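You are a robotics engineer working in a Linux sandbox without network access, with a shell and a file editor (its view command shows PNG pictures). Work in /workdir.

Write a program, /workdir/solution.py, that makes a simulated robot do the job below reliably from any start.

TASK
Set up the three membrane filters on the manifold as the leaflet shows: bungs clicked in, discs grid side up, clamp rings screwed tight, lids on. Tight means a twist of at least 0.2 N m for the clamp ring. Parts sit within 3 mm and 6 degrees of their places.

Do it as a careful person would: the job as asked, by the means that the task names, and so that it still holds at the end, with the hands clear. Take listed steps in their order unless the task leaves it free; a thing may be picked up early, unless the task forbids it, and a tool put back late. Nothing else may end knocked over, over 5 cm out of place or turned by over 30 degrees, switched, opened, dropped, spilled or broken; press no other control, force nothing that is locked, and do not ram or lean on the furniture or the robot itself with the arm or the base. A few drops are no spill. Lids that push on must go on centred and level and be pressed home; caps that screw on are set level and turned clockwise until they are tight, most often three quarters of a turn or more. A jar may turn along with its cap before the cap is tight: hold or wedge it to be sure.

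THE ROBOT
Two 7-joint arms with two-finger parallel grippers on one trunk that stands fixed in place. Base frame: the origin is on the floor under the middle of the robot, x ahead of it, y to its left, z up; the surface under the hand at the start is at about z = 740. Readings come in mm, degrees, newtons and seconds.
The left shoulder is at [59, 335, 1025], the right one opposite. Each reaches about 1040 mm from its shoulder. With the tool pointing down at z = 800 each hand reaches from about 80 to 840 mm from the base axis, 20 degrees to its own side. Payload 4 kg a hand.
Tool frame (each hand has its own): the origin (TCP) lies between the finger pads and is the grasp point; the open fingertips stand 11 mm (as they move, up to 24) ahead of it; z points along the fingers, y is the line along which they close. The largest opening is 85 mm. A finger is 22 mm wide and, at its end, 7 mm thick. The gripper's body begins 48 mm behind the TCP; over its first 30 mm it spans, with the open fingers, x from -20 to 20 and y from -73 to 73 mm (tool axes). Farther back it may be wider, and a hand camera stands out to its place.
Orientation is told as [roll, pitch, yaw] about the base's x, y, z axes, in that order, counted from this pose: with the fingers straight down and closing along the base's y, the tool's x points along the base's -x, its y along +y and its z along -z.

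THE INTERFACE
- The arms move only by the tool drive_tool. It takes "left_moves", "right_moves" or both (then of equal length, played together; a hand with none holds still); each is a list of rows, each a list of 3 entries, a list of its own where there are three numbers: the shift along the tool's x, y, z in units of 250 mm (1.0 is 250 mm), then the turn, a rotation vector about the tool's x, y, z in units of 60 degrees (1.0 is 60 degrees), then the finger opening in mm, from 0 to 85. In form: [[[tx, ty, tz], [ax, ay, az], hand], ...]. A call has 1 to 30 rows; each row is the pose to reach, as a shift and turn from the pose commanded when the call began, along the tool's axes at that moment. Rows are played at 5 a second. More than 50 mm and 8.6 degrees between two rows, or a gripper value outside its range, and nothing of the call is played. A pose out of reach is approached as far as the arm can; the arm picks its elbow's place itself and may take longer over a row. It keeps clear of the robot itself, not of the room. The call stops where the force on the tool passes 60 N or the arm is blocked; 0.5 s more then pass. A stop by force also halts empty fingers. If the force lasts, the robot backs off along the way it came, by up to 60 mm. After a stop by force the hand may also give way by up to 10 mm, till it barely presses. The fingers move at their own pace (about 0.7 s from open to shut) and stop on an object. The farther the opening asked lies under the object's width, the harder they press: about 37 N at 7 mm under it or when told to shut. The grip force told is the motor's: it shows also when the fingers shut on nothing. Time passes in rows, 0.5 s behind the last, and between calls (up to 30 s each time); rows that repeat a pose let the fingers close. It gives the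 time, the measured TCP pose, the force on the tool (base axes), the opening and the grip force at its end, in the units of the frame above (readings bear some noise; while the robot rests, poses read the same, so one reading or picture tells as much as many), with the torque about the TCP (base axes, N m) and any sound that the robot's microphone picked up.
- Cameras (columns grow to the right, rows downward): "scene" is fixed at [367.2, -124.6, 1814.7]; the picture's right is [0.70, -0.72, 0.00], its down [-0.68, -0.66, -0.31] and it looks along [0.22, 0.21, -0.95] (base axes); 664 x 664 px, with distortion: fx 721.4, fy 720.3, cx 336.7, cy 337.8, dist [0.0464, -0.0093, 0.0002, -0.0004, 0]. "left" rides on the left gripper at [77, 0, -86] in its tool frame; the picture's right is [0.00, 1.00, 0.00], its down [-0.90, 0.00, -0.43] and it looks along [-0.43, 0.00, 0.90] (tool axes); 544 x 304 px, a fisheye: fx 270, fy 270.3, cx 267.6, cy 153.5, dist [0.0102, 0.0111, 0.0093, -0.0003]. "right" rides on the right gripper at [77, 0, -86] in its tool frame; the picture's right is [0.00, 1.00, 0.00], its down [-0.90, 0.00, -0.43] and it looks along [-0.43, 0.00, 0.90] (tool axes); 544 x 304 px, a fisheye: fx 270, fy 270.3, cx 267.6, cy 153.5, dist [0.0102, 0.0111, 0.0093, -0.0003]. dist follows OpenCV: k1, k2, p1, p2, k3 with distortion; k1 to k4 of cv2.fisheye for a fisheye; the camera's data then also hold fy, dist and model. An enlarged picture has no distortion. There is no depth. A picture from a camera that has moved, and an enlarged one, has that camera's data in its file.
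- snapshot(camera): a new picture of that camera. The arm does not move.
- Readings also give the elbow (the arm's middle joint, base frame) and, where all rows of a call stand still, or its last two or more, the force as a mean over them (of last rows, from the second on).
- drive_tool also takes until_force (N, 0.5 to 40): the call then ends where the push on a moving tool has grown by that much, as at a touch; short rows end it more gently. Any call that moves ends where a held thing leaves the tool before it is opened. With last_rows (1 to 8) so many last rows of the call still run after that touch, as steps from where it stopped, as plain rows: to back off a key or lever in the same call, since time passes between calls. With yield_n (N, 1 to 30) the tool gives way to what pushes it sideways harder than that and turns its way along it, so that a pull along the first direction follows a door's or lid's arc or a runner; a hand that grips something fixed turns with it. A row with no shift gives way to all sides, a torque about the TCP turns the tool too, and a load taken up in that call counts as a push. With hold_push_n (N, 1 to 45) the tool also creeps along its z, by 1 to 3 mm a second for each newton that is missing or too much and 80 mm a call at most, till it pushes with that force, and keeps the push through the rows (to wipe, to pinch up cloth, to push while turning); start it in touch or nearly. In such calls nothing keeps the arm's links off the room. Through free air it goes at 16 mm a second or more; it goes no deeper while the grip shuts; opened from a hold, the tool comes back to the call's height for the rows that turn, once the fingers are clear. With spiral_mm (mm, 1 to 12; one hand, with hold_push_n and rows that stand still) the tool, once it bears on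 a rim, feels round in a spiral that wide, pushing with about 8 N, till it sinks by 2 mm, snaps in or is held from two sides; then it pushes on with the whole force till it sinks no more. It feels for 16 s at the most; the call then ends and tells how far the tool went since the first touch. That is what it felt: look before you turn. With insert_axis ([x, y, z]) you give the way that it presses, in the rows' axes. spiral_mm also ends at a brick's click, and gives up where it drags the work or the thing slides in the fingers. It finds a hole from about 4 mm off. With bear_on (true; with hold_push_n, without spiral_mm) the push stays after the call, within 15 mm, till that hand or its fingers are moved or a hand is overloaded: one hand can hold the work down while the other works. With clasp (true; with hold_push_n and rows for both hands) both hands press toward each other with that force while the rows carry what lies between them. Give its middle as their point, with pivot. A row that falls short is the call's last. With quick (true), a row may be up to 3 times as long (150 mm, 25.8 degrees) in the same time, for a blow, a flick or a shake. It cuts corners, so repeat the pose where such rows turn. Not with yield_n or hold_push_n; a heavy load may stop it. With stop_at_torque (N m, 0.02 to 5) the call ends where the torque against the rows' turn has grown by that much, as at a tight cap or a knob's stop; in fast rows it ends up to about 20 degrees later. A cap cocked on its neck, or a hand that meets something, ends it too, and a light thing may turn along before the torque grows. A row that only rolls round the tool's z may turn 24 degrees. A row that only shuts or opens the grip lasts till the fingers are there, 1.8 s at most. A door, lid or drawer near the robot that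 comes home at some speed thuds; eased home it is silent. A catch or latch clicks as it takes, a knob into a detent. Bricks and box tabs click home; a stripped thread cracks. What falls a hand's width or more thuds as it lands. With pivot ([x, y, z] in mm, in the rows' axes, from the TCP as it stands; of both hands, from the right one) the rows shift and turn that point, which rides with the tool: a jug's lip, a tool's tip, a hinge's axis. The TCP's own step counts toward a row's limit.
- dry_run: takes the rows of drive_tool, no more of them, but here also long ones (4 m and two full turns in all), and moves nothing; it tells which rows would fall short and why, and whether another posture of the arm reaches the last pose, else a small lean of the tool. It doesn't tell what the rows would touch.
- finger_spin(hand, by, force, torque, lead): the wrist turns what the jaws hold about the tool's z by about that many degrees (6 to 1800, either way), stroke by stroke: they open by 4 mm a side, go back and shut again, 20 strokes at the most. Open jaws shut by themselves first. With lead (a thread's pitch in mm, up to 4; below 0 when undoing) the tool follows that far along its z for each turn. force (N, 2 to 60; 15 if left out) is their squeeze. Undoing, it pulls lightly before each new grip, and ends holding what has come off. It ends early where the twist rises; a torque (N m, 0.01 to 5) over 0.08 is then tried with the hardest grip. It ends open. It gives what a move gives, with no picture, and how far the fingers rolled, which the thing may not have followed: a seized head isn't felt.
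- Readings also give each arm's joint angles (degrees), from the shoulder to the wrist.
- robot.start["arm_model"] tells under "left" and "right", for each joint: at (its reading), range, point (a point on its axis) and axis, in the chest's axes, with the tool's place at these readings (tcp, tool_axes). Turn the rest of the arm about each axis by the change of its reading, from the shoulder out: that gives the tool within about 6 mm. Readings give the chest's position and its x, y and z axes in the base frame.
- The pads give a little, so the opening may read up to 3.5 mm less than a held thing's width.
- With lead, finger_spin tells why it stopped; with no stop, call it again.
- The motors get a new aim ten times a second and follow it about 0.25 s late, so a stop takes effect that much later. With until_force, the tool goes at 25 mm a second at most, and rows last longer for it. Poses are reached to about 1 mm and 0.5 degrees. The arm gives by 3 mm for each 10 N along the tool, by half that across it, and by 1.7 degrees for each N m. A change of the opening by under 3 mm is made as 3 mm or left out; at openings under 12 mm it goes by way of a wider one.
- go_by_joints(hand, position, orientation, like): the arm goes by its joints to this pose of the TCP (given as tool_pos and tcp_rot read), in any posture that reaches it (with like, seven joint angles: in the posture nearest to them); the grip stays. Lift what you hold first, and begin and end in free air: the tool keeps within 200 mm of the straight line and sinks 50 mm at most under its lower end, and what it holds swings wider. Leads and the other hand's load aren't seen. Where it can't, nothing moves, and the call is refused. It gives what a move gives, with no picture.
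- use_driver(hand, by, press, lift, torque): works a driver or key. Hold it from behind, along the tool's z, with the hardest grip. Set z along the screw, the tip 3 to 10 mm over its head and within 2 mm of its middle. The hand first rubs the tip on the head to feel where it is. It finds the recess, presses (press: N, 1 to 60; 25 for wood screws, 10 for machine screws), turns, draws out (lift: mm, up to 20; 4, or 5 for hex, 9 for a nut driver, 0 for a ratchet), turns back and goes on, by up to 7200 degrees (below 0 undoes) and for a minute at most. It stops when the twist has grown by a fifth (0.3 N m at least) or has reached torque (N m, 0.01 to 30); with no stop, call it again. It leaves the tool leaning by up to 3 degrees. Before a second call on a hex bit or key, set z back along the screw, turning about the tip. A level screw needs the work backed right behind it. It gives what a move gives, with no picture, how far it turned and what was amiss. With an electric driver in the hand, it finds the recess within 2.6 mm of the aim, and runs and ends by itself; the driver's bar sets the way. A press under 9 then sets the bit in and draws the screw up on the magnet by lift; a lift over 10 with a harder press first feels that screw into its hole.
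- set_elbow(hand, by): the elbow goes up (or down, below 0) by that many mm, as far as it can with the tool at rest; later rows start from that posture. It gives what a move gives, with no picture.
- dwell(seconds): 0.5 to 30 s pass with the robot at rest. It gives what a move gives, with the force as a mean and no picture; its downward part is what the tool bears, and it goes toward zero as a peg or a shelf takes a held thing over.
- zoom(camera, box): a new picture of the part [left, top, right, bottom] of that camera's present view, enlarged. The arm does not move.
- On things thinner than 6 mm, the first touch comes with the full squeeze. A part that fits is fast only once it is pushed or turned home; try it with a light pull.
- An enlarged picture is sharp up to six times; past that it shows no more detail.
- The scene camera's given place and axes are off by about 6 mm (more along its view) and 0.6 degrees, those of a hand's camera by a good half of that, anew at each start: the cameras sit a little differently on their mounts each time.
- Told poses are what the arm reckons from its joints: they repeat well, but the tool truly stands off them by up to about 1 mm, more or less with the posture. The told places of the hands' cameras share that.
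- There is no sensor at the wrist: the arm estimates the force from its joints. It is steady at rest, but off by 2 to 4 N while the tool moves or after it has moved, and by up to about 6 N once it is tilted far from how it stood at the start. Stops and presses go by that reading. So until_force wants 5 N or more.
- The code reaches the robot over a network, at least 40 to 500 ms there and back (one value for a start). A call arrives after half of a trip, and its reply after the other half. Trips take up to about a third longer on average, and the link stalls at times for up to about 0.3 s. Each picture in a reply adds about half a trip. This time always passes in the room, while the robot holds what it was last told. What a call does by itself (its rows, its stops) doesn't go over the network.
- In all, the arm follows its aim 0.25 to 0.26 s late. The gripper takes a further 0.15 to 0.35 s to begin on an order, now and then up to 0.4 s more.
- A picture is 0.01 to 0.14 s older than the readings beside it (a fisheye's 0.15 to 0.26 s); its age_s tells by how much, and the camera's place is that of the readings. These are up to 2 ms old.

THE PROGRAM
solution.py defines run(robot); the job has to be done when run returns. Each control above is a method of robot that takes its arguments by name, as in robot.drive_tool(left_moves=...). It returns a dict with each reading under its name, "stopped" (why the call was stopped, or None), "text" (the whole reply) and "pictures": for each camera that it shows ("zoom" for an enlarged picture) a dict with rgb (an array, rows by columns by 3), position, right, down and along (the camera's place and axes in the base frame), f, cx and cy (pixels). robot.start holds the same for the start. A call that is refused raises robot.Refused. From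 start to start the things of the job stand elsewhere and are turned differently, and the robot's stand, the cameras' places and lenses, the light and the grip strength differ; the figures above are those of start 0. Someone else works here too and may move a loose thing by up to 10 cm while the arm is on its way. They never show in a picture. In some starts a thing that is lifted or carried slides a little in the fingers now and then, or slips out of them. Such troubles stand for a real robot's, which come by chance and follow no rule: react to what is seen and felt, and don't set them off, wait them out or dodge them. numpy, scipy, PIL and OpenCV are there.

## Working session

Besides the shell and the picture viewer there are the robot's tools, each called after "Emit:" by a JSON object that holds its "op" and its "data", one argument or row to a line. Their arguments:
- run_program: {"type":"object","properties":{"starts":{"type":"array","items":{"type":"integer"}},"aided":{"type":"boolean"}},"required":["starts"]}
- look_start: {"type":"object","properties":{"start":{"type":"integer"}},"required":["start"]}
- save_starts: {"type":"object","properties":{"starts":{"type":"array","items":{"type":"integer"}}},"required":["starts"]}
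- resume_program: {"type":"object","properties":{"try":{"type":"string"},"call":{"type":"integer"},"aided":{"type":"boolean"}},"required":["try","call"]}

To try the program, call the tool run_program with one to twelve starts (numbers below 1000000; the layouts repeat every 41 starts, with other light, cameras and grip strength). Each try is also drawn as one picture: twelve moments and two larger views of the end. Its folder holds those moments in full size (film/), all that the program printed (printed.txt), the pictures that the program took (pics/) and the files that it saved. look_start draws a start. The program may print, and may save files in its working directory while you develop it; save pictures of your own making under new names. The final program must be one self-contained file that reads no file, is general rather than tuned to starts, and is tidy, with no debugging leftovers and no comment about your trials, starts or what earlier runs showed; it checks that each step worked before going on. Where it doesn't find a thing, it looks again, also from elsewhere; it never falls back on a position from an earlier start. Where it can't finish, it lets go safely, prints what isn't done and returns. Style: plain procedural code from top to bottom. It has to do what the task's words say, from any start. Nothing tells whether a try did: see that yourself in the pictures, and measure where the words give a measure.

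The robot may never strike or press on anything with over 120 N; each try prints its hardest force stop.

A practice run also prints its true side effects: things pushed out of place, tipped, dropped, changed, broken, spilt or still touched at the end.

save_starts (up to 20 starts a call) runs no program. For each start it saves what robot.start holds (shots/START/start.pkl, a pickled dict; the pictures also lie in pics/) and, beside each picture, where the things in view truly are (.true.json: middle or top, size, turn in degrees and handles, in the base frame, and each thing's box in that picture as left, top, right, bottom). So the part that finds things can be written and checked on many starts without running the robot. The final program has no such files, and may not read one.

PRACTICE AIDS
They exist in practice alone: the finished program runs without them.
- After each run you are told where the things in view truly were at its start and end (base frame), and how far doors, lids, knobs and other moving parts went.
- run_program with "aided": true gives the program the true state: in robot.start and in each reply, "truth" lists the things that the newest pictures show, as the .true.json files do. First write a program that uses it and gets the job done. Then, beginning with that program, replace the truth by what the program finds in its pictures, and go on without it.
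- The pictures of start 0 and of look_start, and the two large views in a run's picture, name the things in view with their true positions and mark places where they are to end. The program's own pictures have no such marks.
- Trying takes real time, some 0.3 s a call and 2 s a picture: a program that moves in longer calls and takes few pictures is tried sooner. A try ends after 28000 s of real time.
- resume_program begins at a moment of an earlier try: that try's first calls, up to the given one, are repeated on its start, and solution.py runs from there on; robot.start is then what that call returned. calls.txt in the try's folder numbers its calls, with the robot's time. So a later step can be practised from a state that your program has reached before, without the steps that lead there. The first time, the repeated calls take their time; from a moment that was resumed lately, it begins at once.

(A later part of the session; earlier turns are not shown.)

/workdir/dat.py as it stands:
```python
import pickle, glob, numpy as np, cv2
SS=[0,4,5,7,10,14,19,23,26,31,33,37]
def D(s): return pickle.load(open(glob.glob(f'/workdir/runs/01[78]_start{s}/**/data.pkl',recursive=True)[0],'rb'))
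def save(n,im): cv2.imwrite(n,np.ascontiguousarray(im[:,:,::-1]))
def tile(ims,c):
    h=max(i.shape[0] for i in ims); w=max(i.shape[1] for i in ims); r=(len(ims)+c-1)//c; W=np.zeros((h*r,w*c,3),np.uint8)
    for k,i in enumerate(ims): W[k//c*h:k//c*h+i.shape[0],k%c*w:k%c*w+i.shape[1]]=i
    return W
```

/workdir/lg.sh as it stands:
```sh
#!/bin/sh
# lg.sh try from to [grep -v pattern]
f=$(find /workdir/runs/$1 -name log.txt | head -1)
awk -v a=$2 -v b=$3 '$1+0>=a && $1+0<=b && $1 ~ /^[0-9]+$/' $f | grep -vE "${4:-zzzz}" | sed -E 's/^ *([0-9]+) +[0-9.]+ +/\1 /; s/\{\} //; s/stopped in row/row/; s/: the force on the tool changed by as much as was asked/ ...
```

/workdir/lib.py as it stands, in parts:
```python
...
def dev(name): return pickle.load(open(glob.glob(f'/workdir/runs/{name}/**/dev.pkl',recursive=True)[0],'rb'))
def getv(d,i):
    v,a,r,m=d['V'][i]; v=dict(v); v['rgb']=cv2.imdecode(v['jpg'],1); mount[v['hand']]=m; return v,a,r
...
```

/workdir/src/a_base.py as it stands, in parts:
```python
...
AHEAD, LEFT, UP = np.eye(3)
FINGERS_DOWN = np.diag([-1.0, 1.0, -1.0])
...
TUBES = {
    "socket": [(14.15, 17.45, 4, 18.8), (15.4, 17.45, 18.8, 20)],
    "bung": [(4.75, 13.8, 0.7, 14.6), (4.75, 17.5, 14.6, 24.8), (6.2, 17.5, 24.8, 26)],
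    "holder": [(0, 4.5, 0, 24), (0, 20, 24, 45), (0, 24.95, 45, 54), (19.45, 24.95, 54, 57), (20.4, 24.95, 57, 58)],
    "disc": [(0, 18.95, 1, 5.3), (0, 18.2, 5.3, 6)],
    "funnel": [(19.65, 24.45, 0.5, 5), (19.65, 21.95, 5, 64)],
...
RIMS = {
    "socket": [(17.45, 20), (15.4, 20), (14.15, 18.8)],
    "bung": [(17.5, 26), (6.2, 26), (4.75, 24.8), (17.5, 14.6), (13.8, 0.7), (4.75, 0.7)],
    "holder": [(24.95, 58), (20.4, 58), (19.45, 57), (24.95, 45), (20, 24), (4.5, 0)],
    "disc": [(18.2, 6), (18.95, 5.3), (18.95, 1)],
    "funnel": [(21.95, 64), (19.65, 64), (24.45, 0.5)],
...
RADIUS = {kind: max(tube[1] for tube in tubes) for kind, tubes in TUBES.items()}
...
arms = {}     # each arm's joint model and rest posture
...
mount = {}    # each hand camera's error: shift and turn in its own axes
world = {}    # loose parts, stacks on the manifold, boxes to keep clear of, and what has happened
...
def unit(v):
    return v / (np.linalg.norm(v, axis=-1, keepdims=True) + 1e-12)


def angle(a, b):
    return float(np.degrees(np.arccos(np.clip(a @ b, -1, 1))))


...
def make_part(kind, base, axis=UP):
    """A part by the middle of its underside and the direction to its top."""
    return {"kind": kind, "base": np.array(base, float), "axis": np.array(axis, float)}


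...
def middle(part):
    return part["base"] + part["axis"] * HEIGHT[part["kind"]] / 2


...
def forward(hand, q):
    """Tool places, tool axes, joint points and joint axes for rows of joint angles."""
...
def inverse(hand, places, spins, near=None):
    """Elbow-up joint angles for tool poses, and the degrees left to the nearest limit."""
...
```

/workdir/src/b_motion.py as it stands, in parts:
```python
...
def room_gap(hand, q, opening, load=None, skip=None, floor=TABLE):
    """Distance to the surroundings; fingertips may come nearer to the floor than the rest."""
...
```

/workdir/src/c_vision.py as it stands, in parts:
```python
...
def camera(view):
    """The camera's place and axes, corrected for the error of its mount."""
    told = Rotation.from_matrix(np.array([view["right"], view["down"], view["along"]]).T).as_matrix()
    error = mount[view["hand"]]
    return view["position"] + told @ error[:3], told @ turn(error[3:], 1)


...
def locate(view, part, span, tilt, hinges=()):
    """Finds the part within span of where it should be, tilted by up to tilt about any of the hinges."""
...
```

View /workdir/m1.png

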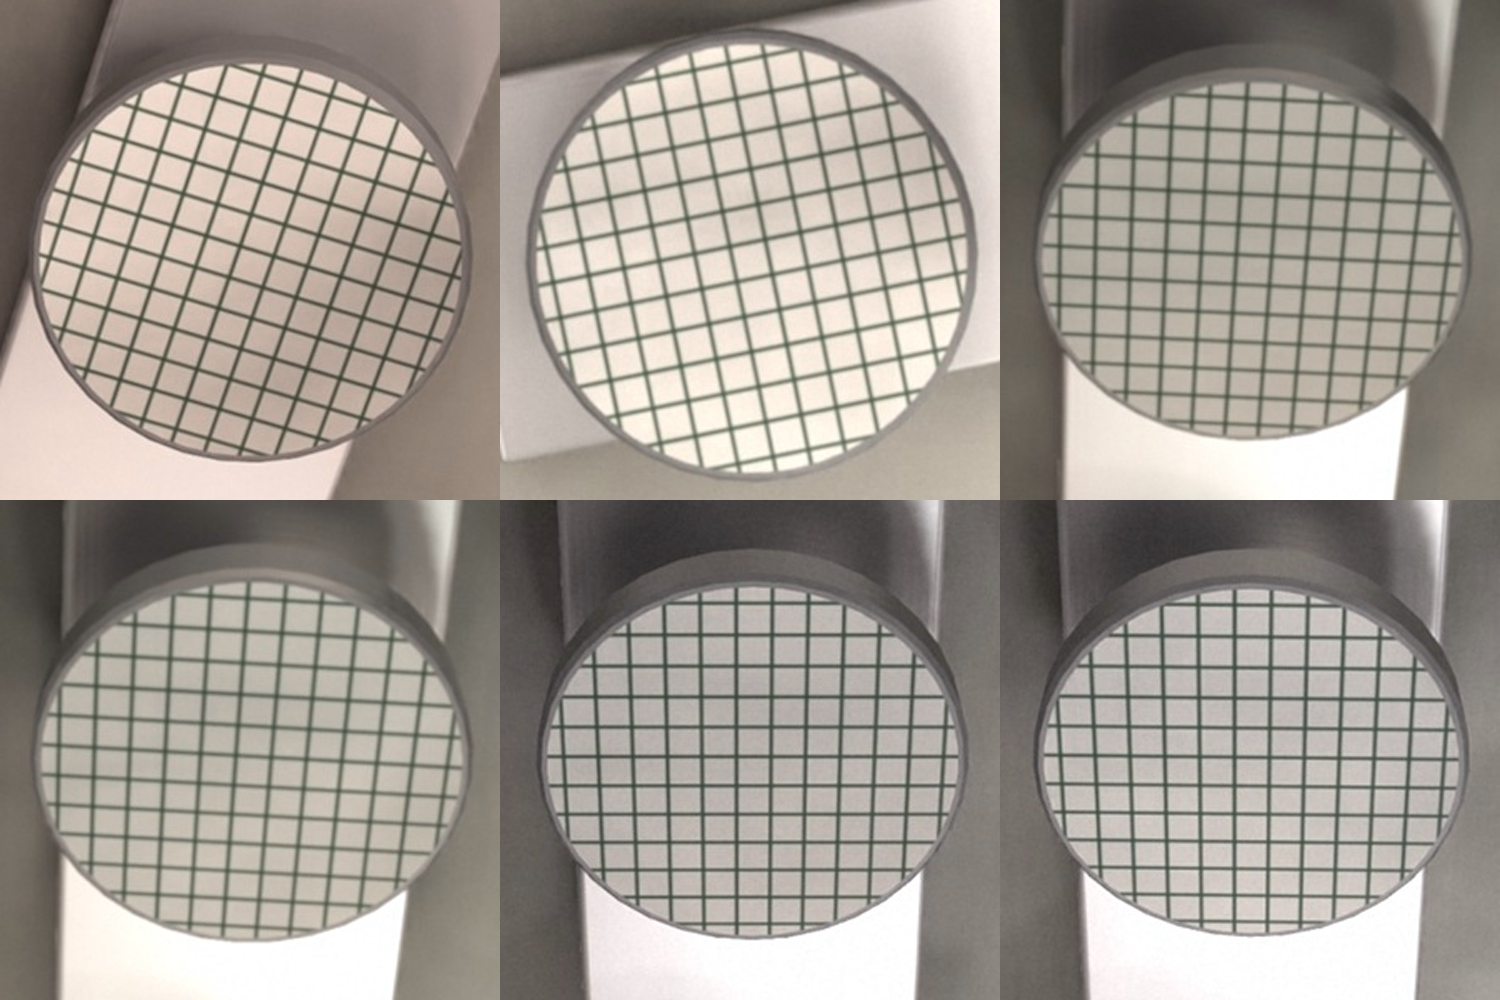

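```bash
cd /workdir && python - <<'E'
from lib import *
V=[]
for name in ('018_start0','018_start4','018_start10'):
    d=dev(name)
    for i,(v,a,r,m) in enumerate(d['V']):
        if r and r['kind']=='disc' and a[1:3] in((6,1),(14,1)) and r['base'][2]<770: V.append((getv(d,i)[0],r,m))
print(len(V))
for ri,ro,zo,rb,zb in [(18.2,18.95,5.3,18.95,1),(18.2,18.95,6,18.95,1),(18.2,19,6,19,0),(18.2,19,6,19,0.5),(18.2,19,6,19,1),(18.2,19,6,19,1.5),(18.25,19,6,19,1),(18.3,19,6,19,1),(18.15,19,6,19,1),(18.2,19,5.7,19,1),(18.2,18.9,6,18.9,1)]:
    TUBES['disc']=[(0,ro,zb,zo),(0,ri,zo,6)] if zo<6 else [(0,ro,zb,6)]; RIMS['disc']=[(ri,6),(ro,zo),(rb,zb)]
    o=[]
    for v,r,m in V:
        mount[v['hand']]=m; p,s=fit(v,make_part('disc',r['base']),1); p,s=fit(v,p,1); o.append((p['base'][2]-755,s,angle(p['axis'],UP)))
    o=np.array(o); print(ri,ro,zo,zb,'z',o[:,0].mean().round(2),o[:,0].std().round(2),'share',o[:,1].mean().round(3),'tilt',o[:,2].mean().round(2))
E
```

```text
28
18.2 18.95 5.3 1 z 0.64 0.58 share 0.619 tilt 0.3
18.2 18.95 6 1 z -0.11 0.67 share 0.683 tilt 0.52
18.2 19 6 0 z -0.77 0.75 share 0.669 tilt 0.47
18.2 19 6 0.5 z -0.53 0.76 share 0.668 tilt 0.54
18.2 19 6 1 z -0.45 0.7 share 0.687 tilt 0.47
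18.2 19 6 1.5 z -0.19 0.86 share 0.689 tilt 0.34
18.25 19 6 1 z -0.52 0.7 share 0.692 tilt 0.5
18.3 19 6 1 z -0.46 0.75 share 0.671 tilt 0.55
18.15 19 6 1 z -0.39 0.66 share 0.692 tilt 0.37
18.2 19 5.7 1 z -0.23 0.59 share 0.694 tilt 0.33
18.2 18.9 6 1 z 0.26 0.62 share 0.662 tilt 0.54
```

```bash
cd /workdir && grep -h -E "short" runs/018_*/log.txt | head -5 | cut -c1-300; W=230 ./lg.sh 018_start10 128 156 'locate'; echo; W=230 ./lg.sh 018_start0 1488 1494 'locate'; grep -h REFUSED runs/018_*/log.txt | cut -c10-250 | sed -E 's/^[ 0-9.]+//' | sort | uniq -c
```

```text
128 . d l [573.5,216.2,847.0] [0.4,0.2,165.0] F [-0.8,0.6,0.9] op 32.8 10.0 STOP row 2 (left hand) touch; the commanded pose now lies on the 
129 . d l [573.4,216.2,845.3] [0.4,0.1,165.0] F [0.2,0.7,1.5] op 32.5 9.3 STOP row 3 (left hand) touch; the commanded pose now lies on the 
129 < feel_along left [573.0 216.2 836.0] [-0.0 -0.0 -1.0] (26.00,21.00,18.00,16.00,12.00,-4) 6 = 9.27
130 . d l [573.2,216.2,878.7] [0.4,0.2,165.0] F [-0.5,1.4,-0.5] op 32.5 9.2 
131 . g l [559.5,206.3,877.7] [0.5,0.1,-135.2] F [0.8,1.4,0.3] op 32.5 9.7 
131 < travel left [13.6 36.7 0.0 87.0 -0.3 56.0 -58.4] = True
132 . d l [559.6,206.4,877.8] [0.5,0.1,-135.3] F [0.9,1.4,0.4] op 32.5 9.7 
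133 < measure_load left = 16.76
134 . g l [577.3,218.7,873.8] [0.8,-16.5,-167.8] F [0.0,0.4,-0.3] op 32.5 9.2 
134 < travel left [8.2 49.9 0.0 63.7 -6.6 81.9 -18.7] = True
135 . d l [577.2,218.6,873.8] [0.8,-16.5,-167.7] F [-0.1,0.4,-0.3] op 32.5 9.4 
136 < measure_load left = 0.17
138 . d l [580.8,219.2,865.2] [0.8,-16.5,-167.7] F [0.5,0.3,-0.5] op 32.5 9.6 
138 < settle left [580.4 219.5 865.2] M = True
139 . d l [580.3,220.3,858.0] [0.8,-16.6,-167.7] F [1.5,-0.1,0.5] op 32.5 9.4 
140 . d l [580.9,219.2,851.5] [0.8,-16.5,-167.7] F [-0.6,1.2,0.9] op 32.5 9.4 
141 . d l [579.8,219.5,849.6] [0.8,-16.5,-167.7] F [-1.0,2.0,0.2] op 32.5 9.9 
142 . d l [579.8,219.5,846.9] [0.8,-16.5,-167.7] F [-0.7,0.9,0.8] op 32.5 9.2 
143 . d l [580.6,219.6,843.5] [0.8,-16.5,-167.8] F [0.8,-1.0,0.2] op 32.5 9.8 
144 . d l [580.4,219.7,843.1] [0.8,-16.5,-167.7] F [0.1,-0.7,0.4] op 32.5 8.8 STOP row 3 (left hand) touch; the commanded pose now lies on the 
145 . d l [580.8,219.4,840.0] [0.8,-16.5,-167.7] F [-0.4,0.3,0.3] op 32.5 9.2 STOP row 3 (left hand) touch; the commanded pose now lies on the 
145 < feel_along left [580.4 219.6 831.3] [-0.0 -0.0 -1.0] (26.00,21.00,18.00,16.00,12.00,-4) 6 = 8.75
146 . d l [580.4,219.6,874.1] [0.7,-16.7,-167.7] F [-0.1,1.8,0.1] op 32.5 9.2 
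147 . g l [566.1,224.1,873.0] [0.7,-16.7,-77.5] F [1.6,-1.4,1.1] op 32.5 8.9 
147 < travel left [2.3 35.0 0.0 94.5 -21.6 47.6 -90.9] = True
148 . d l [566.2,224.1,872.9] [0.7,-16.7,-77.5] F [1.5,-1.5,1.3] op 32.5 9.3 
149 < measure_load left = 17.68
150 . d l [566.5,223.5,908.7] [0.8,-16.7,-77.5] F [0.6,1.3,1.9] op 32.5 8.2 
150 REFUSED go_by_joints it found no way there; nothing moved
150 < travel left [31.2 51.3 0.0 70.7 29.5 79.1 48.2] = False
151 . d l [566.3,224.2,908.6] [0.7,-16.7,-77.5] F [0.6,0.1,2.1] op 32.5 9.1 
152 < measure_load left = 17.71
152 REFUSED go_by_joints it found no way there; nothing moved
152 < travel left [28.3 56.7 0.0 58.7 24.3 89.8 41.6] = False
153 . d l [566.3,224.2,908.7] [0.7,-16.7,-77.5] F [0.5,0.0,2.1] op 32.5 8.6 
154 < measure_load left = 17.70
154 < deliver = False
154 > put_back left [583.4 329.9 752.8]
155 . g l [570.0,344.9,860.1] [0.5,-34.3,-45.6] F [1.9,0.0,2.4] op 32.5 8.6 
155 < travel left [-19.8 33.6 0.0 112.1 -62.6 35.2 -61.6] = True
156 . d l [569.1,343.7,809.9] [0.5,-34.3,-45.7] F [2.2,-0.6,2.6] op 32.5 9.1 

1488 . d r [817.5,-68.6,819.0] [-0.8,24.0,-164.9] F [-1.2,0.6,1.8] op 49.0 17.5 
1488 < close_on right funnel@[819.1 -68.3 804.6]^[-0.2 0.2]v sh0.91 1 = True
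1489 . d r [817.0,-68.8,848.7] [-0.7,24.0,-164.9] F [0.1,1.7,-0.5] op 49.0 17.8 
1490 . d r [816.9,-68.6,894.1] [-0.7,24.0,-164.9] F [-0.9,0.3,-0.4] op 49.0 17.8 
1490 < pick_up = (right,1)
1490 > hand_over right stack[760.7 6.0 7.7]
1490 < plan_handover right stack[760.7 6.0 7.7] = ([-4.0 37.3 0.0 111.6 -84.1 73.9 -81.3],[-3.0 48.9 0.0 83.1 -70.6 86.4 0.5],24)
1491 . d l [330.0,299.9,1110.3] [0.0,-0.1,179.9] F [0.2,-0.9,-0.7] op 58.1 0.0 
1492 . d r [816.0,-68.2,1003.5] [-0.7,24.0,-164.9] F [0.0,0.2,-0.1] op 49.0 17.9 
1492 REFUSED go_by_joints it found no way there; nothing moved
1492 < travel right [-4.0 37.3 0.0 111.6 -84.1 73.9 -81.3] = False
1492 < hand_over = False
1492 > put_back right [819.1 -68.2 772.6]
1493 . g r [817.3,-68.8,908.7] [-0.6,24.4,-166.3] F [0.0,2.0,0.7] op 49.0 18.4 
1493 < travel right [19.7 59.9 0.0 38.3 2.3 57.8 -6.7] = True
1494 . d r [817.2,-68.0,858.4] [-0.6,24.4,-166.3] F [-1.1,1.7,1.5] op 49.0 17.8 
      7 REFUSED go_by_joints it found no way there; nothing moved
```

```bash
cd /workdir && W=200 ./lg.sh 018_start0 1725 1775 'settle' ; echo ...; W=200 ./lg.sh 018_start0 1812 1841 'settle'
```

```text
1725 < locate ring@[751.6 102.0 850.3]^[0.0 0.0] 4 2 () = ring@[751.6 101.8 849.6]^[-0.1 -0.1] sh0.56 #265
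1725 < sits_right = True
1725 < add_part = True
1725 > screw_ring stack[751.6 102.0 0.3]
1725 < plan_screwing stack[751.6 102.0 0.3] = (left,list14,[24.7 59.8 0.0 26.6 15.7 84.8 -60.9],[46.2 67.5 0.0 99.8 -32.8 -71.2 6.9],[739.1 98.6 826.3])
1726 . d l [752.7,102.0,958.9] [0.0,11.8,164.9] F [0.8,1.1,-1.6] op 66.1 0.1 
1727 . g r [340.1,-430.2,1120.0] [0.2,0.0,-179.8] F [-0.2,-0.6,0.3] op 59.7 0.1 
1727 < travel right [-19.9 -2.3 0.0 95.1 -0.0 87.1 19.9] = True
1728 . g l [751.8,102.0,961.8] [-0.2,17.8,-144.2] F [-0.3,0.4,-0.8] op 66.1 0.2 
1728 < travel left [24.7 59.8 0.0 26.6 15.7 84.8 -60.9] = True
1729 . d l [751.9,102.2,961.5] [-0.2,17.8,-144.2] F [-0.3,0.5,-0.8] op 66.1 0.1 
1730 < locate funnel@[751.6 102.0 854.3]^[0.0 0.0] 7 0.50 = funnel@[752.0 101.8 854.2]^[-0.0 0.1] sh0.67 #266
1731 . d r [340.1,-430.2,1120.0] [0.2,0.0,-179.8] F [-0.2,-0.6,0.4] op 56.2 0.0 
1732 . g r [672.4,80.7,836.4] [-1.4,81.8,-166.2] F [-1.2,1.5,3.1] op 56.2 0.0 
1732 < travel right [46.2 67.5 0.0 99.8 -32.8 -71.2 6.9] = True
1733 . d r [710.9,90.2,830.4] [-1.3,81.8,-166.1] F [-3.0,1.2,1.6] op 56.2 0.0 
1734 . d r [732.0,96.8,827.1] [-1.4,81.8,-166.2] F [-2.3,0.4,2.9] op 56.2 0.1 
1735 . d r [739.3,98.6,826.5] [-1.5,81.8,-166.3] F [-1.4,0.7,2.6] op 56.2 0.0 
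1735 < feel_along right [739.4 98.5 826.2] [1.0 0.3 -0.1] (30,8,0) 8 = 0.11
1736 . d r [739.2,98.6,826.4] [1.7,82.1,-163.1] F [-0.3,0.8,3.1] op 39.1 20.9 
1737 . d r [739.2,98.6,826.4] [1.7,82.1,-163.1] F [-0.4,0.9,3.1] op 39.1 36.3 
1737 < squeeze right 34 24 = True
1738 . d l [752.7,102.6,948.0] [0.3,18.4,-143.6] F [-0.4,1.2,-1.3] op 66.1 0.0 
1739 . d l [752.4,102.1,946.3] [-0.2,17.8,-144.2] F [0.4,1.2,0.2] op 66.1 0.1 
1740 . d l [752.3,101.9,946.5] [-0.2,17.8,-144.2] F [0.4,1.1,0.2] op 66.1 0.2 
1741 . d l [753.0,102.8,946.9] [-0.2,17.9,-144.2] F [-0.6,1.3,-0.4] op 66.1 0.1 
1742 . d l [752.4,102.1,946.9] [-0.2,17.8,-144.2] F [1.2,0.5,-1.3] op 66.1 0.1 
1743 . d l [752.1,102.1,901.5] [-0.3,17.8,-144.2] F [1.6,-1.8,1.5] op 66.1 0.1 
1744 . d l [752.1,102.2,885.1] [-0.3,17.8,-144.2] F [0.0,-0.1,-0.1] op 66.1 0.1 
1745 . d l [753.5,102.3,877.9] [-0.2,17.8,-144.2] F [0.4,0.2,-0.1] op 66.1 0.1 
1745 < feel_along left [752.5 102.3 876.9] [-0.0 -0.0 -1.0] (25,8,1) 8 = 1.03
1745 > turn_ring left list14 stack[751.9 101.9 0.2]
1746 . d l [751.8,102.3,878.0] [0.3,17.9,-144.0] F [1.7,-1.1,-0.8] op 66.1 0.1 
1747 . d l [753.2,102.6,878.0] [-0.2,17.9,-144.2] F [0.2,-0.2,0.2] op 66.1 0.1 
1748 . d l [751.5,102.1,877.8] [-0.2,17.8,-144.2] F [1.2,-0.2,1.5] op 66.1 0.1 
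1749 . d l [753.1,102.2,876.5] [-0.2,17.8,-144.2] F [0.4,0.6,0.7] op 66.1 0.0 
1750 . d l [752.4,102.5,878.0] [-0.2,17.8,-144.2] F [0.2,-0.3,0.2] op 66.1 0.0 
1751 . d l [752.5,102.3,878.1] [-0.2,18.0,-144.2] F [-0.3,0.0,1.0] op 58.5 21.6 
1751 < squeeze left 53 19 = True
1752 . d l [752.0,101.3,877.5] [-0.2,18.0,112.2] F [0.8,-1.8,-0.2] op 58.5 21.9 
1752 < twist left stack[751.9 101.9 0.2] = 0.16
1753 . d l [752.0,101.3,877.6] [-0.2,18.0,112.2] F [1.5,-1.6,-0.3] op 66.5 0.0 
1753 < twist left stack[751.9 101.9 0.2] = 0.14
1754 . d l [753.0,102.9,877.9] [0.2,18.0,-144.3] F [-0.3,-1.6,-1.2] op 66.5 0.1 
1755 . d l [751.5,101.3,877.3] [0.1,18.0,-143.8] F [0.6,-0.6,1.0] op 66.5 0.1 
1756 . d l [753.2,102.6,877.7] [-0.4,17.9,-144.0] F [-0.1,-2.1,0.1] op 66.5 0.1 
1757 . d l [752.3,101.8,877.7] [-0.4,17.9,-144.0] F [1.0,-1.4,0.5] op 66.5 0.0 
1758 . d l [752.3,103.5,877.6] [-0.4,17.9,-144.0] F [0.8,-1.5,0.8] op 66.5 0.0 
1759 . d l [752.2,101.9,877.8] [-0.4,17.9,-144.0] F [1.6,-1.1,0.6] op 66.5 0.2 
1760 . d l [752.3,102.0,877.8] [-0.6,17.9,-144.0] F [0.0,-0.1,0.9] op 58.9 21.7 
1760 < squeeze left 53 19 = True
1761 . d l [752.0,101.3,877.2] [-0.5,18.1,112.0] F [0.0,2.1,0.9] op 58.9 21.9 
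1761 < twist left stack[751.9 101.9 0.2] = 0.18
1762 . d l [752.0,100.8,877.0] [-0.8,18.2,111.8] F [1.1,-1.0,-0.3] op 66.1 0.0 
1762 < twist left stack[751.9 101.9 0.2] = 0.17
1763 . d l [752.2,100.9,878.1] [0.2,18.2,-144.0] F [1.0,0.2,0.5] op 66.1 0.0 
1764 . d l [753.1,103.6,876.3] [-0.4,18.1,-144.2] F [0.6,-0.8,-1.6] op 66.1 0.0 
1765 . d l [751.7,102.5,879.4] [0.2,17.7,-144.0] F [0.5,-1.1,-1.0] op 66.1 0.0 
1766 . d l [753.0,102.3,876.8] [0.2,17.7,-144.0] F [-0.7,-1.0,0.7] op 66.1 0.1 
1767 . d l [752.4,101.2,878.3] [0.2,17.7,-144.0] F [0.2,0.6,-1.5] op 66.1 0.1 
1768 . d l [752.3,102.8,876.7] [0.2,17.7,-144.0] F [1.5,-0.2,-0.3] op 66.1 0.0 
1769 . d l [752.4,102.4,876.9] [0.3,17.7,-144.0] F [1.3,-0.6,0.4] op 57.8 17.9 
1770 . d l [752.4,102.4,877.0] [0.3,17.7,-144.0] F [1.3,-0.5,0.6] op 57.8 35.7 
1770 < squeeze left 53 19 = True
1771 . d l [752.0,102.0,876.5] [0.4,17.9,111.9] F [2.1,-4.5,-0.1] op 57.8 35.1 
1771 < twist left stack[751.9 101.9 0.2] = 0.20
1772 . d l [751.6,102.7,876.3] [0.4,17.9,112.4] F [-0.4,-1.3,-1.2] op 66.9 0.1 
1772 < twist left stack[751.9 101.9 0.2] = 0.27
1773 . d l [752.9,100.7,877.1] [-0.5,18.3,-144.4] F [1.5,-0.3,0.1] op 66.9 0.0 
1774 . d l [752.1,103.0,878.5] [0.1,17.8,-144.2] F [1.8,0.6,1.4] op 66.9 0.1 
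1775 . d l [753.1,102.3,877.6] [0.1,17.9,-143.7] F [1.0,1.1,-1.1] op 66.9 0.1 
...
1812 . d l [752.1,102.3,878.1] [0.0,17.9,-144.0] F [0.4,0.0,0.1] op 57.4 35.4 
1812 < squeeze left 50 19 = True
1813 . d l [751.9,101.5,877.3] [-0.1,17.9,111.7] F [1.5,2.3,0.9] op 57.4 36.0 
1813 < twist left stack[751.9 101.9 0.2] = 0.16
1814 . d l [752.1,101.1,877.3] [-0.1,17.9,111.7] F [0.9,-0.6,0.1] op 66.5 0.1 
1814 < twist left stack[751.9 101.9 0.2] = 0.12
1815 . d l [752.0,101.4,877.4] [0.1,18.0,-144.0] F [0.6,0.9,-0.1] op 66.5 0.1 
1816 . d l [753.1,102.7,877.4] [0.0,18.0,-144.0] F [-0.6,0.1,0.2] op 66.5 0.1 
1817 . d l [752.1,101.8,878.9] [0.1,18.0,-144.0] F [-0.5,1.1,0.5] op 66.5 0.1 
1818 . d l [753.2,102.7,876.0] [0.0,18.0,-144.0] F [1.0,-0.2,1.3] op 66.5 0.2 
1819 . d l [751.7,102.6,878.7] [0.1,18.0,-144.0] F [1.7,0.3,0.3] op 66.5 0.1 
1820 . d l [752.5,102.1,876.9] [0.0,18.0,-144.1] F [1.7,0.0,0.8] op 66.5 0.0 
1821 . d l [752.8,102.7,876.9] [0.1,18.0,-144.0] F [0.8,-0.5,0.4] op 58.9 36.7 
1821 < squeeze left 50 19 = True
1822 . d l [752.3,101.0,876.6] [0.2,17.8,112.3] F [0.3,-0.4,0.2] op 58.9 36.1 
1822 < twist left stack[751.9 101.9 0.2] = 0.09
1823 . d l [752.2,101.0,876.6] [0.2,17.8,112.4] F [0.5,-1.7,0.7] op 66.1 0.0 
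1823 < twist left stack[751.9 101.9 0.2] = 0.10
1824 . d l [752.0,102.1,877.6] [0.1,17.9,-144.1] F [-0.5,-0.7,0.1] op 66.1 0.2 
1825 . d l [752.7,103.0,877.4] [0.1,17.9,-144.2] F [0.1,-1.0,0.8] op 66.1 0.0 
1826 . d l [752.5,102.1,877.3] [0.0,17.9,-143.8] F [0.5,-0.4,0.4] op 66.1 0.2 
1827 . d l [752.4,102.0,877.9] [-0.1,17.9,-143.8] F [-1.3,0.5,1.8] op 57.8 35.8 
1827 < squeeze left 50 19 = True
1828 . d l [752.5,101.0,877.6] [0.0,17.8,113.5] F [-2.0,-1.4,1.8] op 57.8 36.0 
1828 < twist left stack[751.9 101.9 0.2] = 0.94
1829 . d l [752.5,101.0,877.1] [-0.3,17.7,112.2] F [1.1,-0.8,-1.1] op 66.9 0.1 
1829 < twist left stack[751.9 101.9 0.2] = 0.01
1830 . d l [752.2,101.5,878.6] [0.1,18.0,-144.0] F [0.9,-1.1,1.2] op 66.9 0.1 
1831 . d l [752.9,102.6,876.8] [0.1,18.0,-144.1] F [0.7,0.0,2.3] op 66.9 0.1 
1832 . d l [752.8,102.6,877.0] [0.1,18.0,-144.1] F [0.6,0.1,2.3] op 66.9 0.1 
1833 . d l [752.3,102.1,876.9] [-0.2,17.9,-144.2] F [-0.9,-1.1,0.9] op 58.5 36.1 
1833 < squeeze left 50 19 = True
1834 . d l [752.9,102.3,877.1] [0.2,18.0,-174.3] F [-0.2,-2.0,0.1] op 57.8 34.3 
1834 < twist left stack[751.9 101.9 0.2] = 0.86
1835 . d l [753.0,102.4,877.2] [-0.2,17.7,-176.0] F [0.1,-0.5,-0.6] op 66.9 0.1 
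1835 < twist left stack[751.9 101.9 0.2] = 0.11
1835 < turn_ring = True
1836 . d l [751.7,102.4,961.6] [-0.2,17.8,-176.0] F [0.5,-0.1,-1.4] op 66.9 0.0 
1837 . d r [738.9,98.0,826.5] [0.1,82.3,-164.8] F [-0.7,0.9,1.6] op 55.9 0.0 
1838 . d r [672.0,81.5,836.9] [-0.2,82.2,-164.9] F [0.3,2.1,2.5] op 55.9 0.1 
1838 < travel right [-19.9 -2.3 0.0 95.1 -0.0 87.1 19.9] = False
1839 . d l [752.0,102.5,962.3] [-0.2,17.8,-176.0] F [0.4,-0.4,-0.7] op 66.9 0.1 
1840 < locate ring@[751.9 101.9 842.2]^[0.0 0.0] 10 2 = ring@[751.3 102.0 840.9]^[-0.2 0.0] sh0.55 #267
1840 < screw_ring = True
1840 > add_part lid stack[751.9 101.9 0.2]
1840 > fetch lid stack[751.9 101.9 0.2]
1840 > pick_up lid@[640.0 187.0 740.0]^[0.0 0.0] stack[751.9 101.9 0.2]
1840 > reach_for lid@[640.0 187.0 740.0]^[0.0 0.0] stack[751.9 101.9 0.2]
1840 < plan_grasp lid@[640.0 187.0 740.0]^[0.0 0.0] stack[751.9 101.9 0.2] = (left,0,12,[13.6 41.1 0.0 84.4 -0.4 42.5 1.7])
1841 . g r [340.4,-430.3,1230.3] [0.0,-0.1,179.8] F [1.6,0.3,0.6] op 55.9 0.1 
```

```bash
cd /workdir && W=200 ./lg.sh 018_start10 378 386 'locate' | cut -c1-170; python - <<'E'
from lib import *
def rep(name,hand,p0,rot0,q1,up1):
    d=dev(name); arms.update(d['arms']); world.update(d['world']); world['parts']=[]
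    for s in world['stacks']: s['has']=['socket']
    R=Rotation.from_euler('xyz',rot0,degrees=True).as_matrix()@FINGERS_DOWN
    q0=inverse(hand,np.array([p0],float),R)[0][0]; q1=np.array(q1,float)
    print('wall',world['boxes'][3][0][1]-200)
    for up in up1:
        P,S,_,_=forward(hand,q1[None]); q=inverse(hand,P+up*UP,S[0],q1)[0][0]
        path=np.linspace(q0,q,11); P,S,pts,_=forward(hand,path)
        line=np.linspace(P[0],P[-1],11)
        print(up,q0,q); print(' z',P[:,2].round(0),'dev',np.linalg.norm(P-line,axis=1).round(0)); print(' elbow',pts[-1,3],'wrist',pts[-1,5],'gap',room_gap(hand,path,40).round(0))
rep('018_start10','left',[566.5,223.5,908.7],[0.8,-16.7,-77.5],[31.2,51.3,0,70.7,29.5,79.1,48.2],(0,35,70))
rep('018_start0','right',[816.0,-68.2,1003.5],[-0.7,24.0,-164.9],[-4.0,37.3,0,111.6,-84.1,73.9,-81.3],(0,35,70))
E
```

```text
378 . d l [562.2,210.0,841.4] [-0.6,-21.7,47.3] F [-0.5,1.7,-0.9] op 32.8 10.3 STOP row 3 (left hand) touch; the commanded pose now lies on the 
378 < feel_along left [562.2 208.9 833.1] [-0.0 -0.0 -1.0] (26.00,21.00,18.00,16.00,12.00,-4) 6 = 8.29
379 . d l [562.1,207.7,876.0] [-0.6,-21.7,47.3] F [-0.7,1.9,-1.2] op 32.8 9.9 
380 . g l [580.5,211.3,909.7] [-0.9,-21.6,151.8] F [0.3,1.3,-1.2] op 32.8 9.9 
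381 . d l [580.5,210.9,875.7] [-0.9,-21.6,151.7] F [-0.6,0.8,0.0] op 32.8 9.9 
381 < travel left [15.8 55.2 0.0 53.7 5.2 92.0 11.7] = True
382 . d l [580.3,211.0,875.3] [-0.9,-21.6,151.7] F [-0.7,1.7,-0.7] op 32.8 10.4 
383 < measure_load left = 17.99
383 < deliver = False
383 > put_back left [586.3 336.7 752.6]
384 . d l [580.3,211.1,910.8] [-0.9,-21.5,151.7] F [0.1,-0.1,-1.2] op 32.5 9.0 
384 REFUSED go_by_joints it found no way there; nothing moved
384 < travel left [-23.1 35.3 0.0 113.4 -71.5 38.6 -51.0] = False
385 . d l [580.3,210.7,910.1] [-0.9,-21.6,152.2] F [-1.0,0.9,0.3] op 42.0 0.0 
386 . d l [580.3,210.6,979.8] [-0.9,-21.5,152.2] F [-1.6,0.7,-0.7] op 42.0 0.1 
386 < put_back = None
386 < fetch = None
386 > survey 
wall 565.0
0 [  2.34  32.06   0.    92.06 -20.24  52.46 -93.01] [31.21 51.29  0.   70.75 29.5  79.07 48.16]
 z [909. 896. 885. 876. 868. 862. 859. 857. 858. 861. 866.] dev [ 0. 13. 23. 30. 35. 36. 35. 30. 23. 13.  0.]
 elbow [ 343.58  164.7  1287.94] wrist [ 568.06   21.15 1121.08] gap [77. 66. 55. 45. 38. 34. 32. 30. 30. 31. 35.]
35 [  2.34  32.06   0.    92.06 -20.24  52.46 -93.01] [31.21 48.76  0.   68.91 29.16 82.88 50.33]
 z [909. 900. 892. 885. 881. 878. 878. 880. 885. 892. 901.] dev [ 0. 13. 23. 31. 35. 37. 35. 31. 23. 13.  0.]
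 elbow [ 333.38  170.87 1302.17] wrist [ 568.06   21.15 1156.08] gap [77. 69. 61. 54. 50. 49. 49. 51. 54. 60. 70.]
70 [  2.34  32.06   0.    92.06 -20.24  52.46 -93.01] [31.21 46.56  0.   66.48 28.96 86.94 52.59]
 z [909. 903. 898. 895. 894. 894. 898. 903. 912. 922. 936.] dev [ 0. 13. 24. 31. 36. 37. 35. 31. 23. 13.  0.]
 elbow [ 324.05  176.52 1314.14] wrist [ 568.07   21.15 1191.07] gap [ 77.  72.  67.  64.  63.  64.  67.  72.  79.  90. 104.]
wall 500.5
0 [19.39 59.81  0.   21.05  1.09 75.16 -4.24] [ -4.02  37.29   0.   111.55 -84.07  73.91 -81.36]
 z [1004.  970.  947.  934.  930.  934.  944.  958.  974.  989. 1001.] dev [ 0. 34. 61. 78. 88. 89. 83. 70. 52. 28.  0.]
 elbow [ 314.1  -353.06 1359.51] wrist [ 476.94 -357.97 1090.62] gap [117. 125. 111. 112. 122. 122. 121. 121. 121. 121. 122.]
35 [19.39 59.81  0.   21.05  1.09 75.16 -4.24] [ -4.02  33.06   0.   110.2  -82.5   74.57 -87.12]
 z [1004.  977.  959.  950.  950.  957.  969.  985. 1003. 1021. 1036.] dev [ 0. 31. 55. 72. 80. 82. 77. 65. 48. 26.  0.]
 elbow [ 288.76 -351.29 1377.42] wrist [ 476.93 -357.97 1125.64] gap [117. 125. 123. 123. 122. 121. 121. 121. 121. 122. 123.]
70 [19.39 59.81  0.   21.05  1.09 75.16 -4.24] [ -4.02  29.17   0.   108.3  -80.96  75.4  -93.05]
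 z [1004.  983.  971.  966.  969.  979.  994. 1013. 1033. 1053. 1071.] dev [ 0. 29. 50. 65. 73. 75. 70. 60. 44. 24.  0.]
 elbow [ 264.37 -349.59 1392.18] wrist [ 476.91 -357.96 1160.66] gap [117. 125. 123. 122. 122. 121. 121. 121. 122. 123. 124.]
```

```bash
cd /workdir && python - <<'E'
from lib import *
_o=outline; K=[1,None]
def outline(part,eye,spacing):
    p,t=_o(part,eye,spacing); y=K[1]
    return p-(1-K[0])*np.outer((p-middle(part))@y,y),t-(1-K[0])*np.outer(t@y,y)
import lib; lib.outline=outline
for name,ids in (('018_start0',(16,82,92,209,215,223,128,104,262)),('018_start4',(16,204,241)),('018_start10',(18,197,256,262)),('018_start7',(16,64))):
    d=dev(name)
    for i in ids:
        v,a,r=getv(d,i); K[1]=v['tool'][1][:,1]; g=a[0]; op=v['blocks'][1][0][1]*2; ray=unit(middle(g)-camera(v)[0]); o=[]
        W={'bung':35,'funnel':43.9}.get(g['kind'],2*RADIUS[g['kind']])
        for k in ((0.92,0.94,0.95,0.96,0.98) if g['kind']=='bung' else (0.97,0.98,0.99,1,1.01)):
            K[0]=k; p=lib.locate(v,g,3,4); dd=middle(p)-middle(g); o.append(f"{k}:{p['share']:.2f} r{dd@ray:.1f} x{dd@np.cross(K[1],ray):.1f}")
        print(name[4:],i,g['kind'],f'{op/W:.3f}',' | '.join(o))
E
```

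```text
start0 16 bung 0.934 0.92:0.72 r-3.7 x0.1 | 0.94:0.77 r-1.6 x-0.2 | 0.95:0.76 r-0.7 x-0.3 | 0.96:0.74 r-0.2 x-0.4 | 0.98:0.60 r0.3 x-0.4
start0 82 bung 0.946 0.92:0.76 r-1.7 x-0.1 | 0.94:0.87 r-0.6 x-0.0 | 0.95:0.86 r-0.1 x-0.0 | 0.96:0.87 r0.4 x-0.1 | 0.98:0.66 r0.9 x-0.1
start0 92 bung 0.934 0.92:0.68 r-1.1 x1.2 | 0.94:0.77 r1.8 x0.6 | 0.95:0.84 r2.4 x0.6 | 0.96:0.82 r2.9 x0.6 | 0.98:0.72 r3.5 x0.5
start0 209 funnel 0.986 0.97:0.57 r0.8 x0.7 | 0.98:0.65 r1.4 x0.6 | 0.99:0.71 r1.8 x0.5 | 1:0.77 r2.5 x0.6 | 1.01:0.71 r2.9 x0.6
start0 215 funnel 0.977 0.97:0.58 r0.8 x1.0 | 0.98:0.65 r1.7 x0.4 | 0.99:0.79 r2.9 x0.3 | 1:0.58 r2.3 x0.4 | 1.01:0.76 r4.1 x0.3
start0 223 funnel 0.986 0.97:0.57 r-2.0 x0.2 | 0.98:0.68 r-1.5 x0.3 | 0.99:0.72 r-0.2 x-0.6 | 1:0.78 r0.5 x-0.9 | 1.01:0.77 r1.0 x-0.9
start0 128 disc 0.982 0.97:0.67 r-3.1 x0.1 | 0.98:0.67 r-2.5 x-0.0 | 0.99:0.66 r-2.0 x-0.1 | 1:0.60 r-1.0 x-0.0 | 1.01:0.59 r-0.1 x-0.0
start0 104 holder 1.006 0.97:0.63 r-4.1 x1.2 | 0.98:0.65 r-3.2 x1.0 | 0.99:0.66 r-1.9 x0.7 | 1:0.63 r-0.1 x0.4 | 1.01:0.65 r0.3 x0.3
start0 262 ring 0.998 0.97:0.61 r-1.5 x-0.3 | 0.98:0.67 r-0.5 x0.1 | 0.99:0.75 r0.4 x0.0 | 1:0.69 r0.9 x-0.0 | 1.01:0.72 r2.5 x-0.2
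start4 16 bung 0.923 0.92:0.55 r-2.1 x-0.1 | 0.94:0.56 r-0.1 x-0.3 | 0.95:0.63 r1.1 x-0.5 | 0.96:0.65 r1.7 x-0.5 | 0.98:0.58 r2.4 x-0.6
start4 204 bung 0.949 0.92:0.64 r-3.0 x-0.2 | 0.94:0.66 r-1.3 x-0.3 | 0.95:0.69 r-0.0 x-0.5 | 0.96:0.72 r0.7 x-0.6 | 0.98:0.65 r1.5 x-0.6
start4 241 funnel 0.993 0.97:0.51 r-1.8 x0.4 | 0.98:0.58 r-1.0 x0.2 | 0.99:0.67 r-0.6 x0.2 | 1:0.66 r-0.3 x0.2 | 1.01:0.66 r0.8 x0.3
start10 18 bung 0.937 0.92:0.63 r-2.0 x0.1 | 0.94:0.65 r-0.1 x-0.1 | 0.95:0.64 r2.1 x-0.4 | 0.96:0.70 r2.4 x-0.4 | 0.98:0.62 r3.3 x-0.4
start10 197 bung 0.914 0.92:0.67 r-3.8 x-0.1 | 0.94:0.63 r-1.8 x-0.3 | 0.95:0.65 r0.8 x-0.7 | 0.96:0.71 r1.1 x-0.7 | 0.98:0.64 r2.2 x-0.7
start10 256 funnel 0.984 0.97:0.53 r-2.3 x1.2 | 0.98:0.57 r-0.8 x0.7 | 0.99:0.64 r-0.2 x0.6 | 1:0.64 r0.1 x0.6 | 1.01:0.65 r0.7 x0.6
start10 262 funnel 0.993 0.97:0.56 r-2.0 x0.4 | 0.98:0.58 r-0.2 x-0.2 | 0.99:0.65 r0.1 x-0.2 | 1:0.67 r0.5 x-0.2 | 1.01:0.65 r1.2 x-0.2
start7 16 bung 0.940 0.92:0.59 r-2.6 x0.4 | 0.94:0.61 r-0.4 x0.1 | 0.95:0.64 r0.2 x0.1 | 0.96:0.66 r0.7 x0.1 | 0.98:0.55 r1.7 x-0.0
start7 64 bung 0.940 0.92:0.60 r-2.1 x0.0 | 0.94:0.60 r0.1 x-0.3 | 0.95:0.64 r0.9 x-0.4 | 0.96:0.66 r1.3 x-0.4 | 0.98:0.53 r2.0 x-0.4
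```

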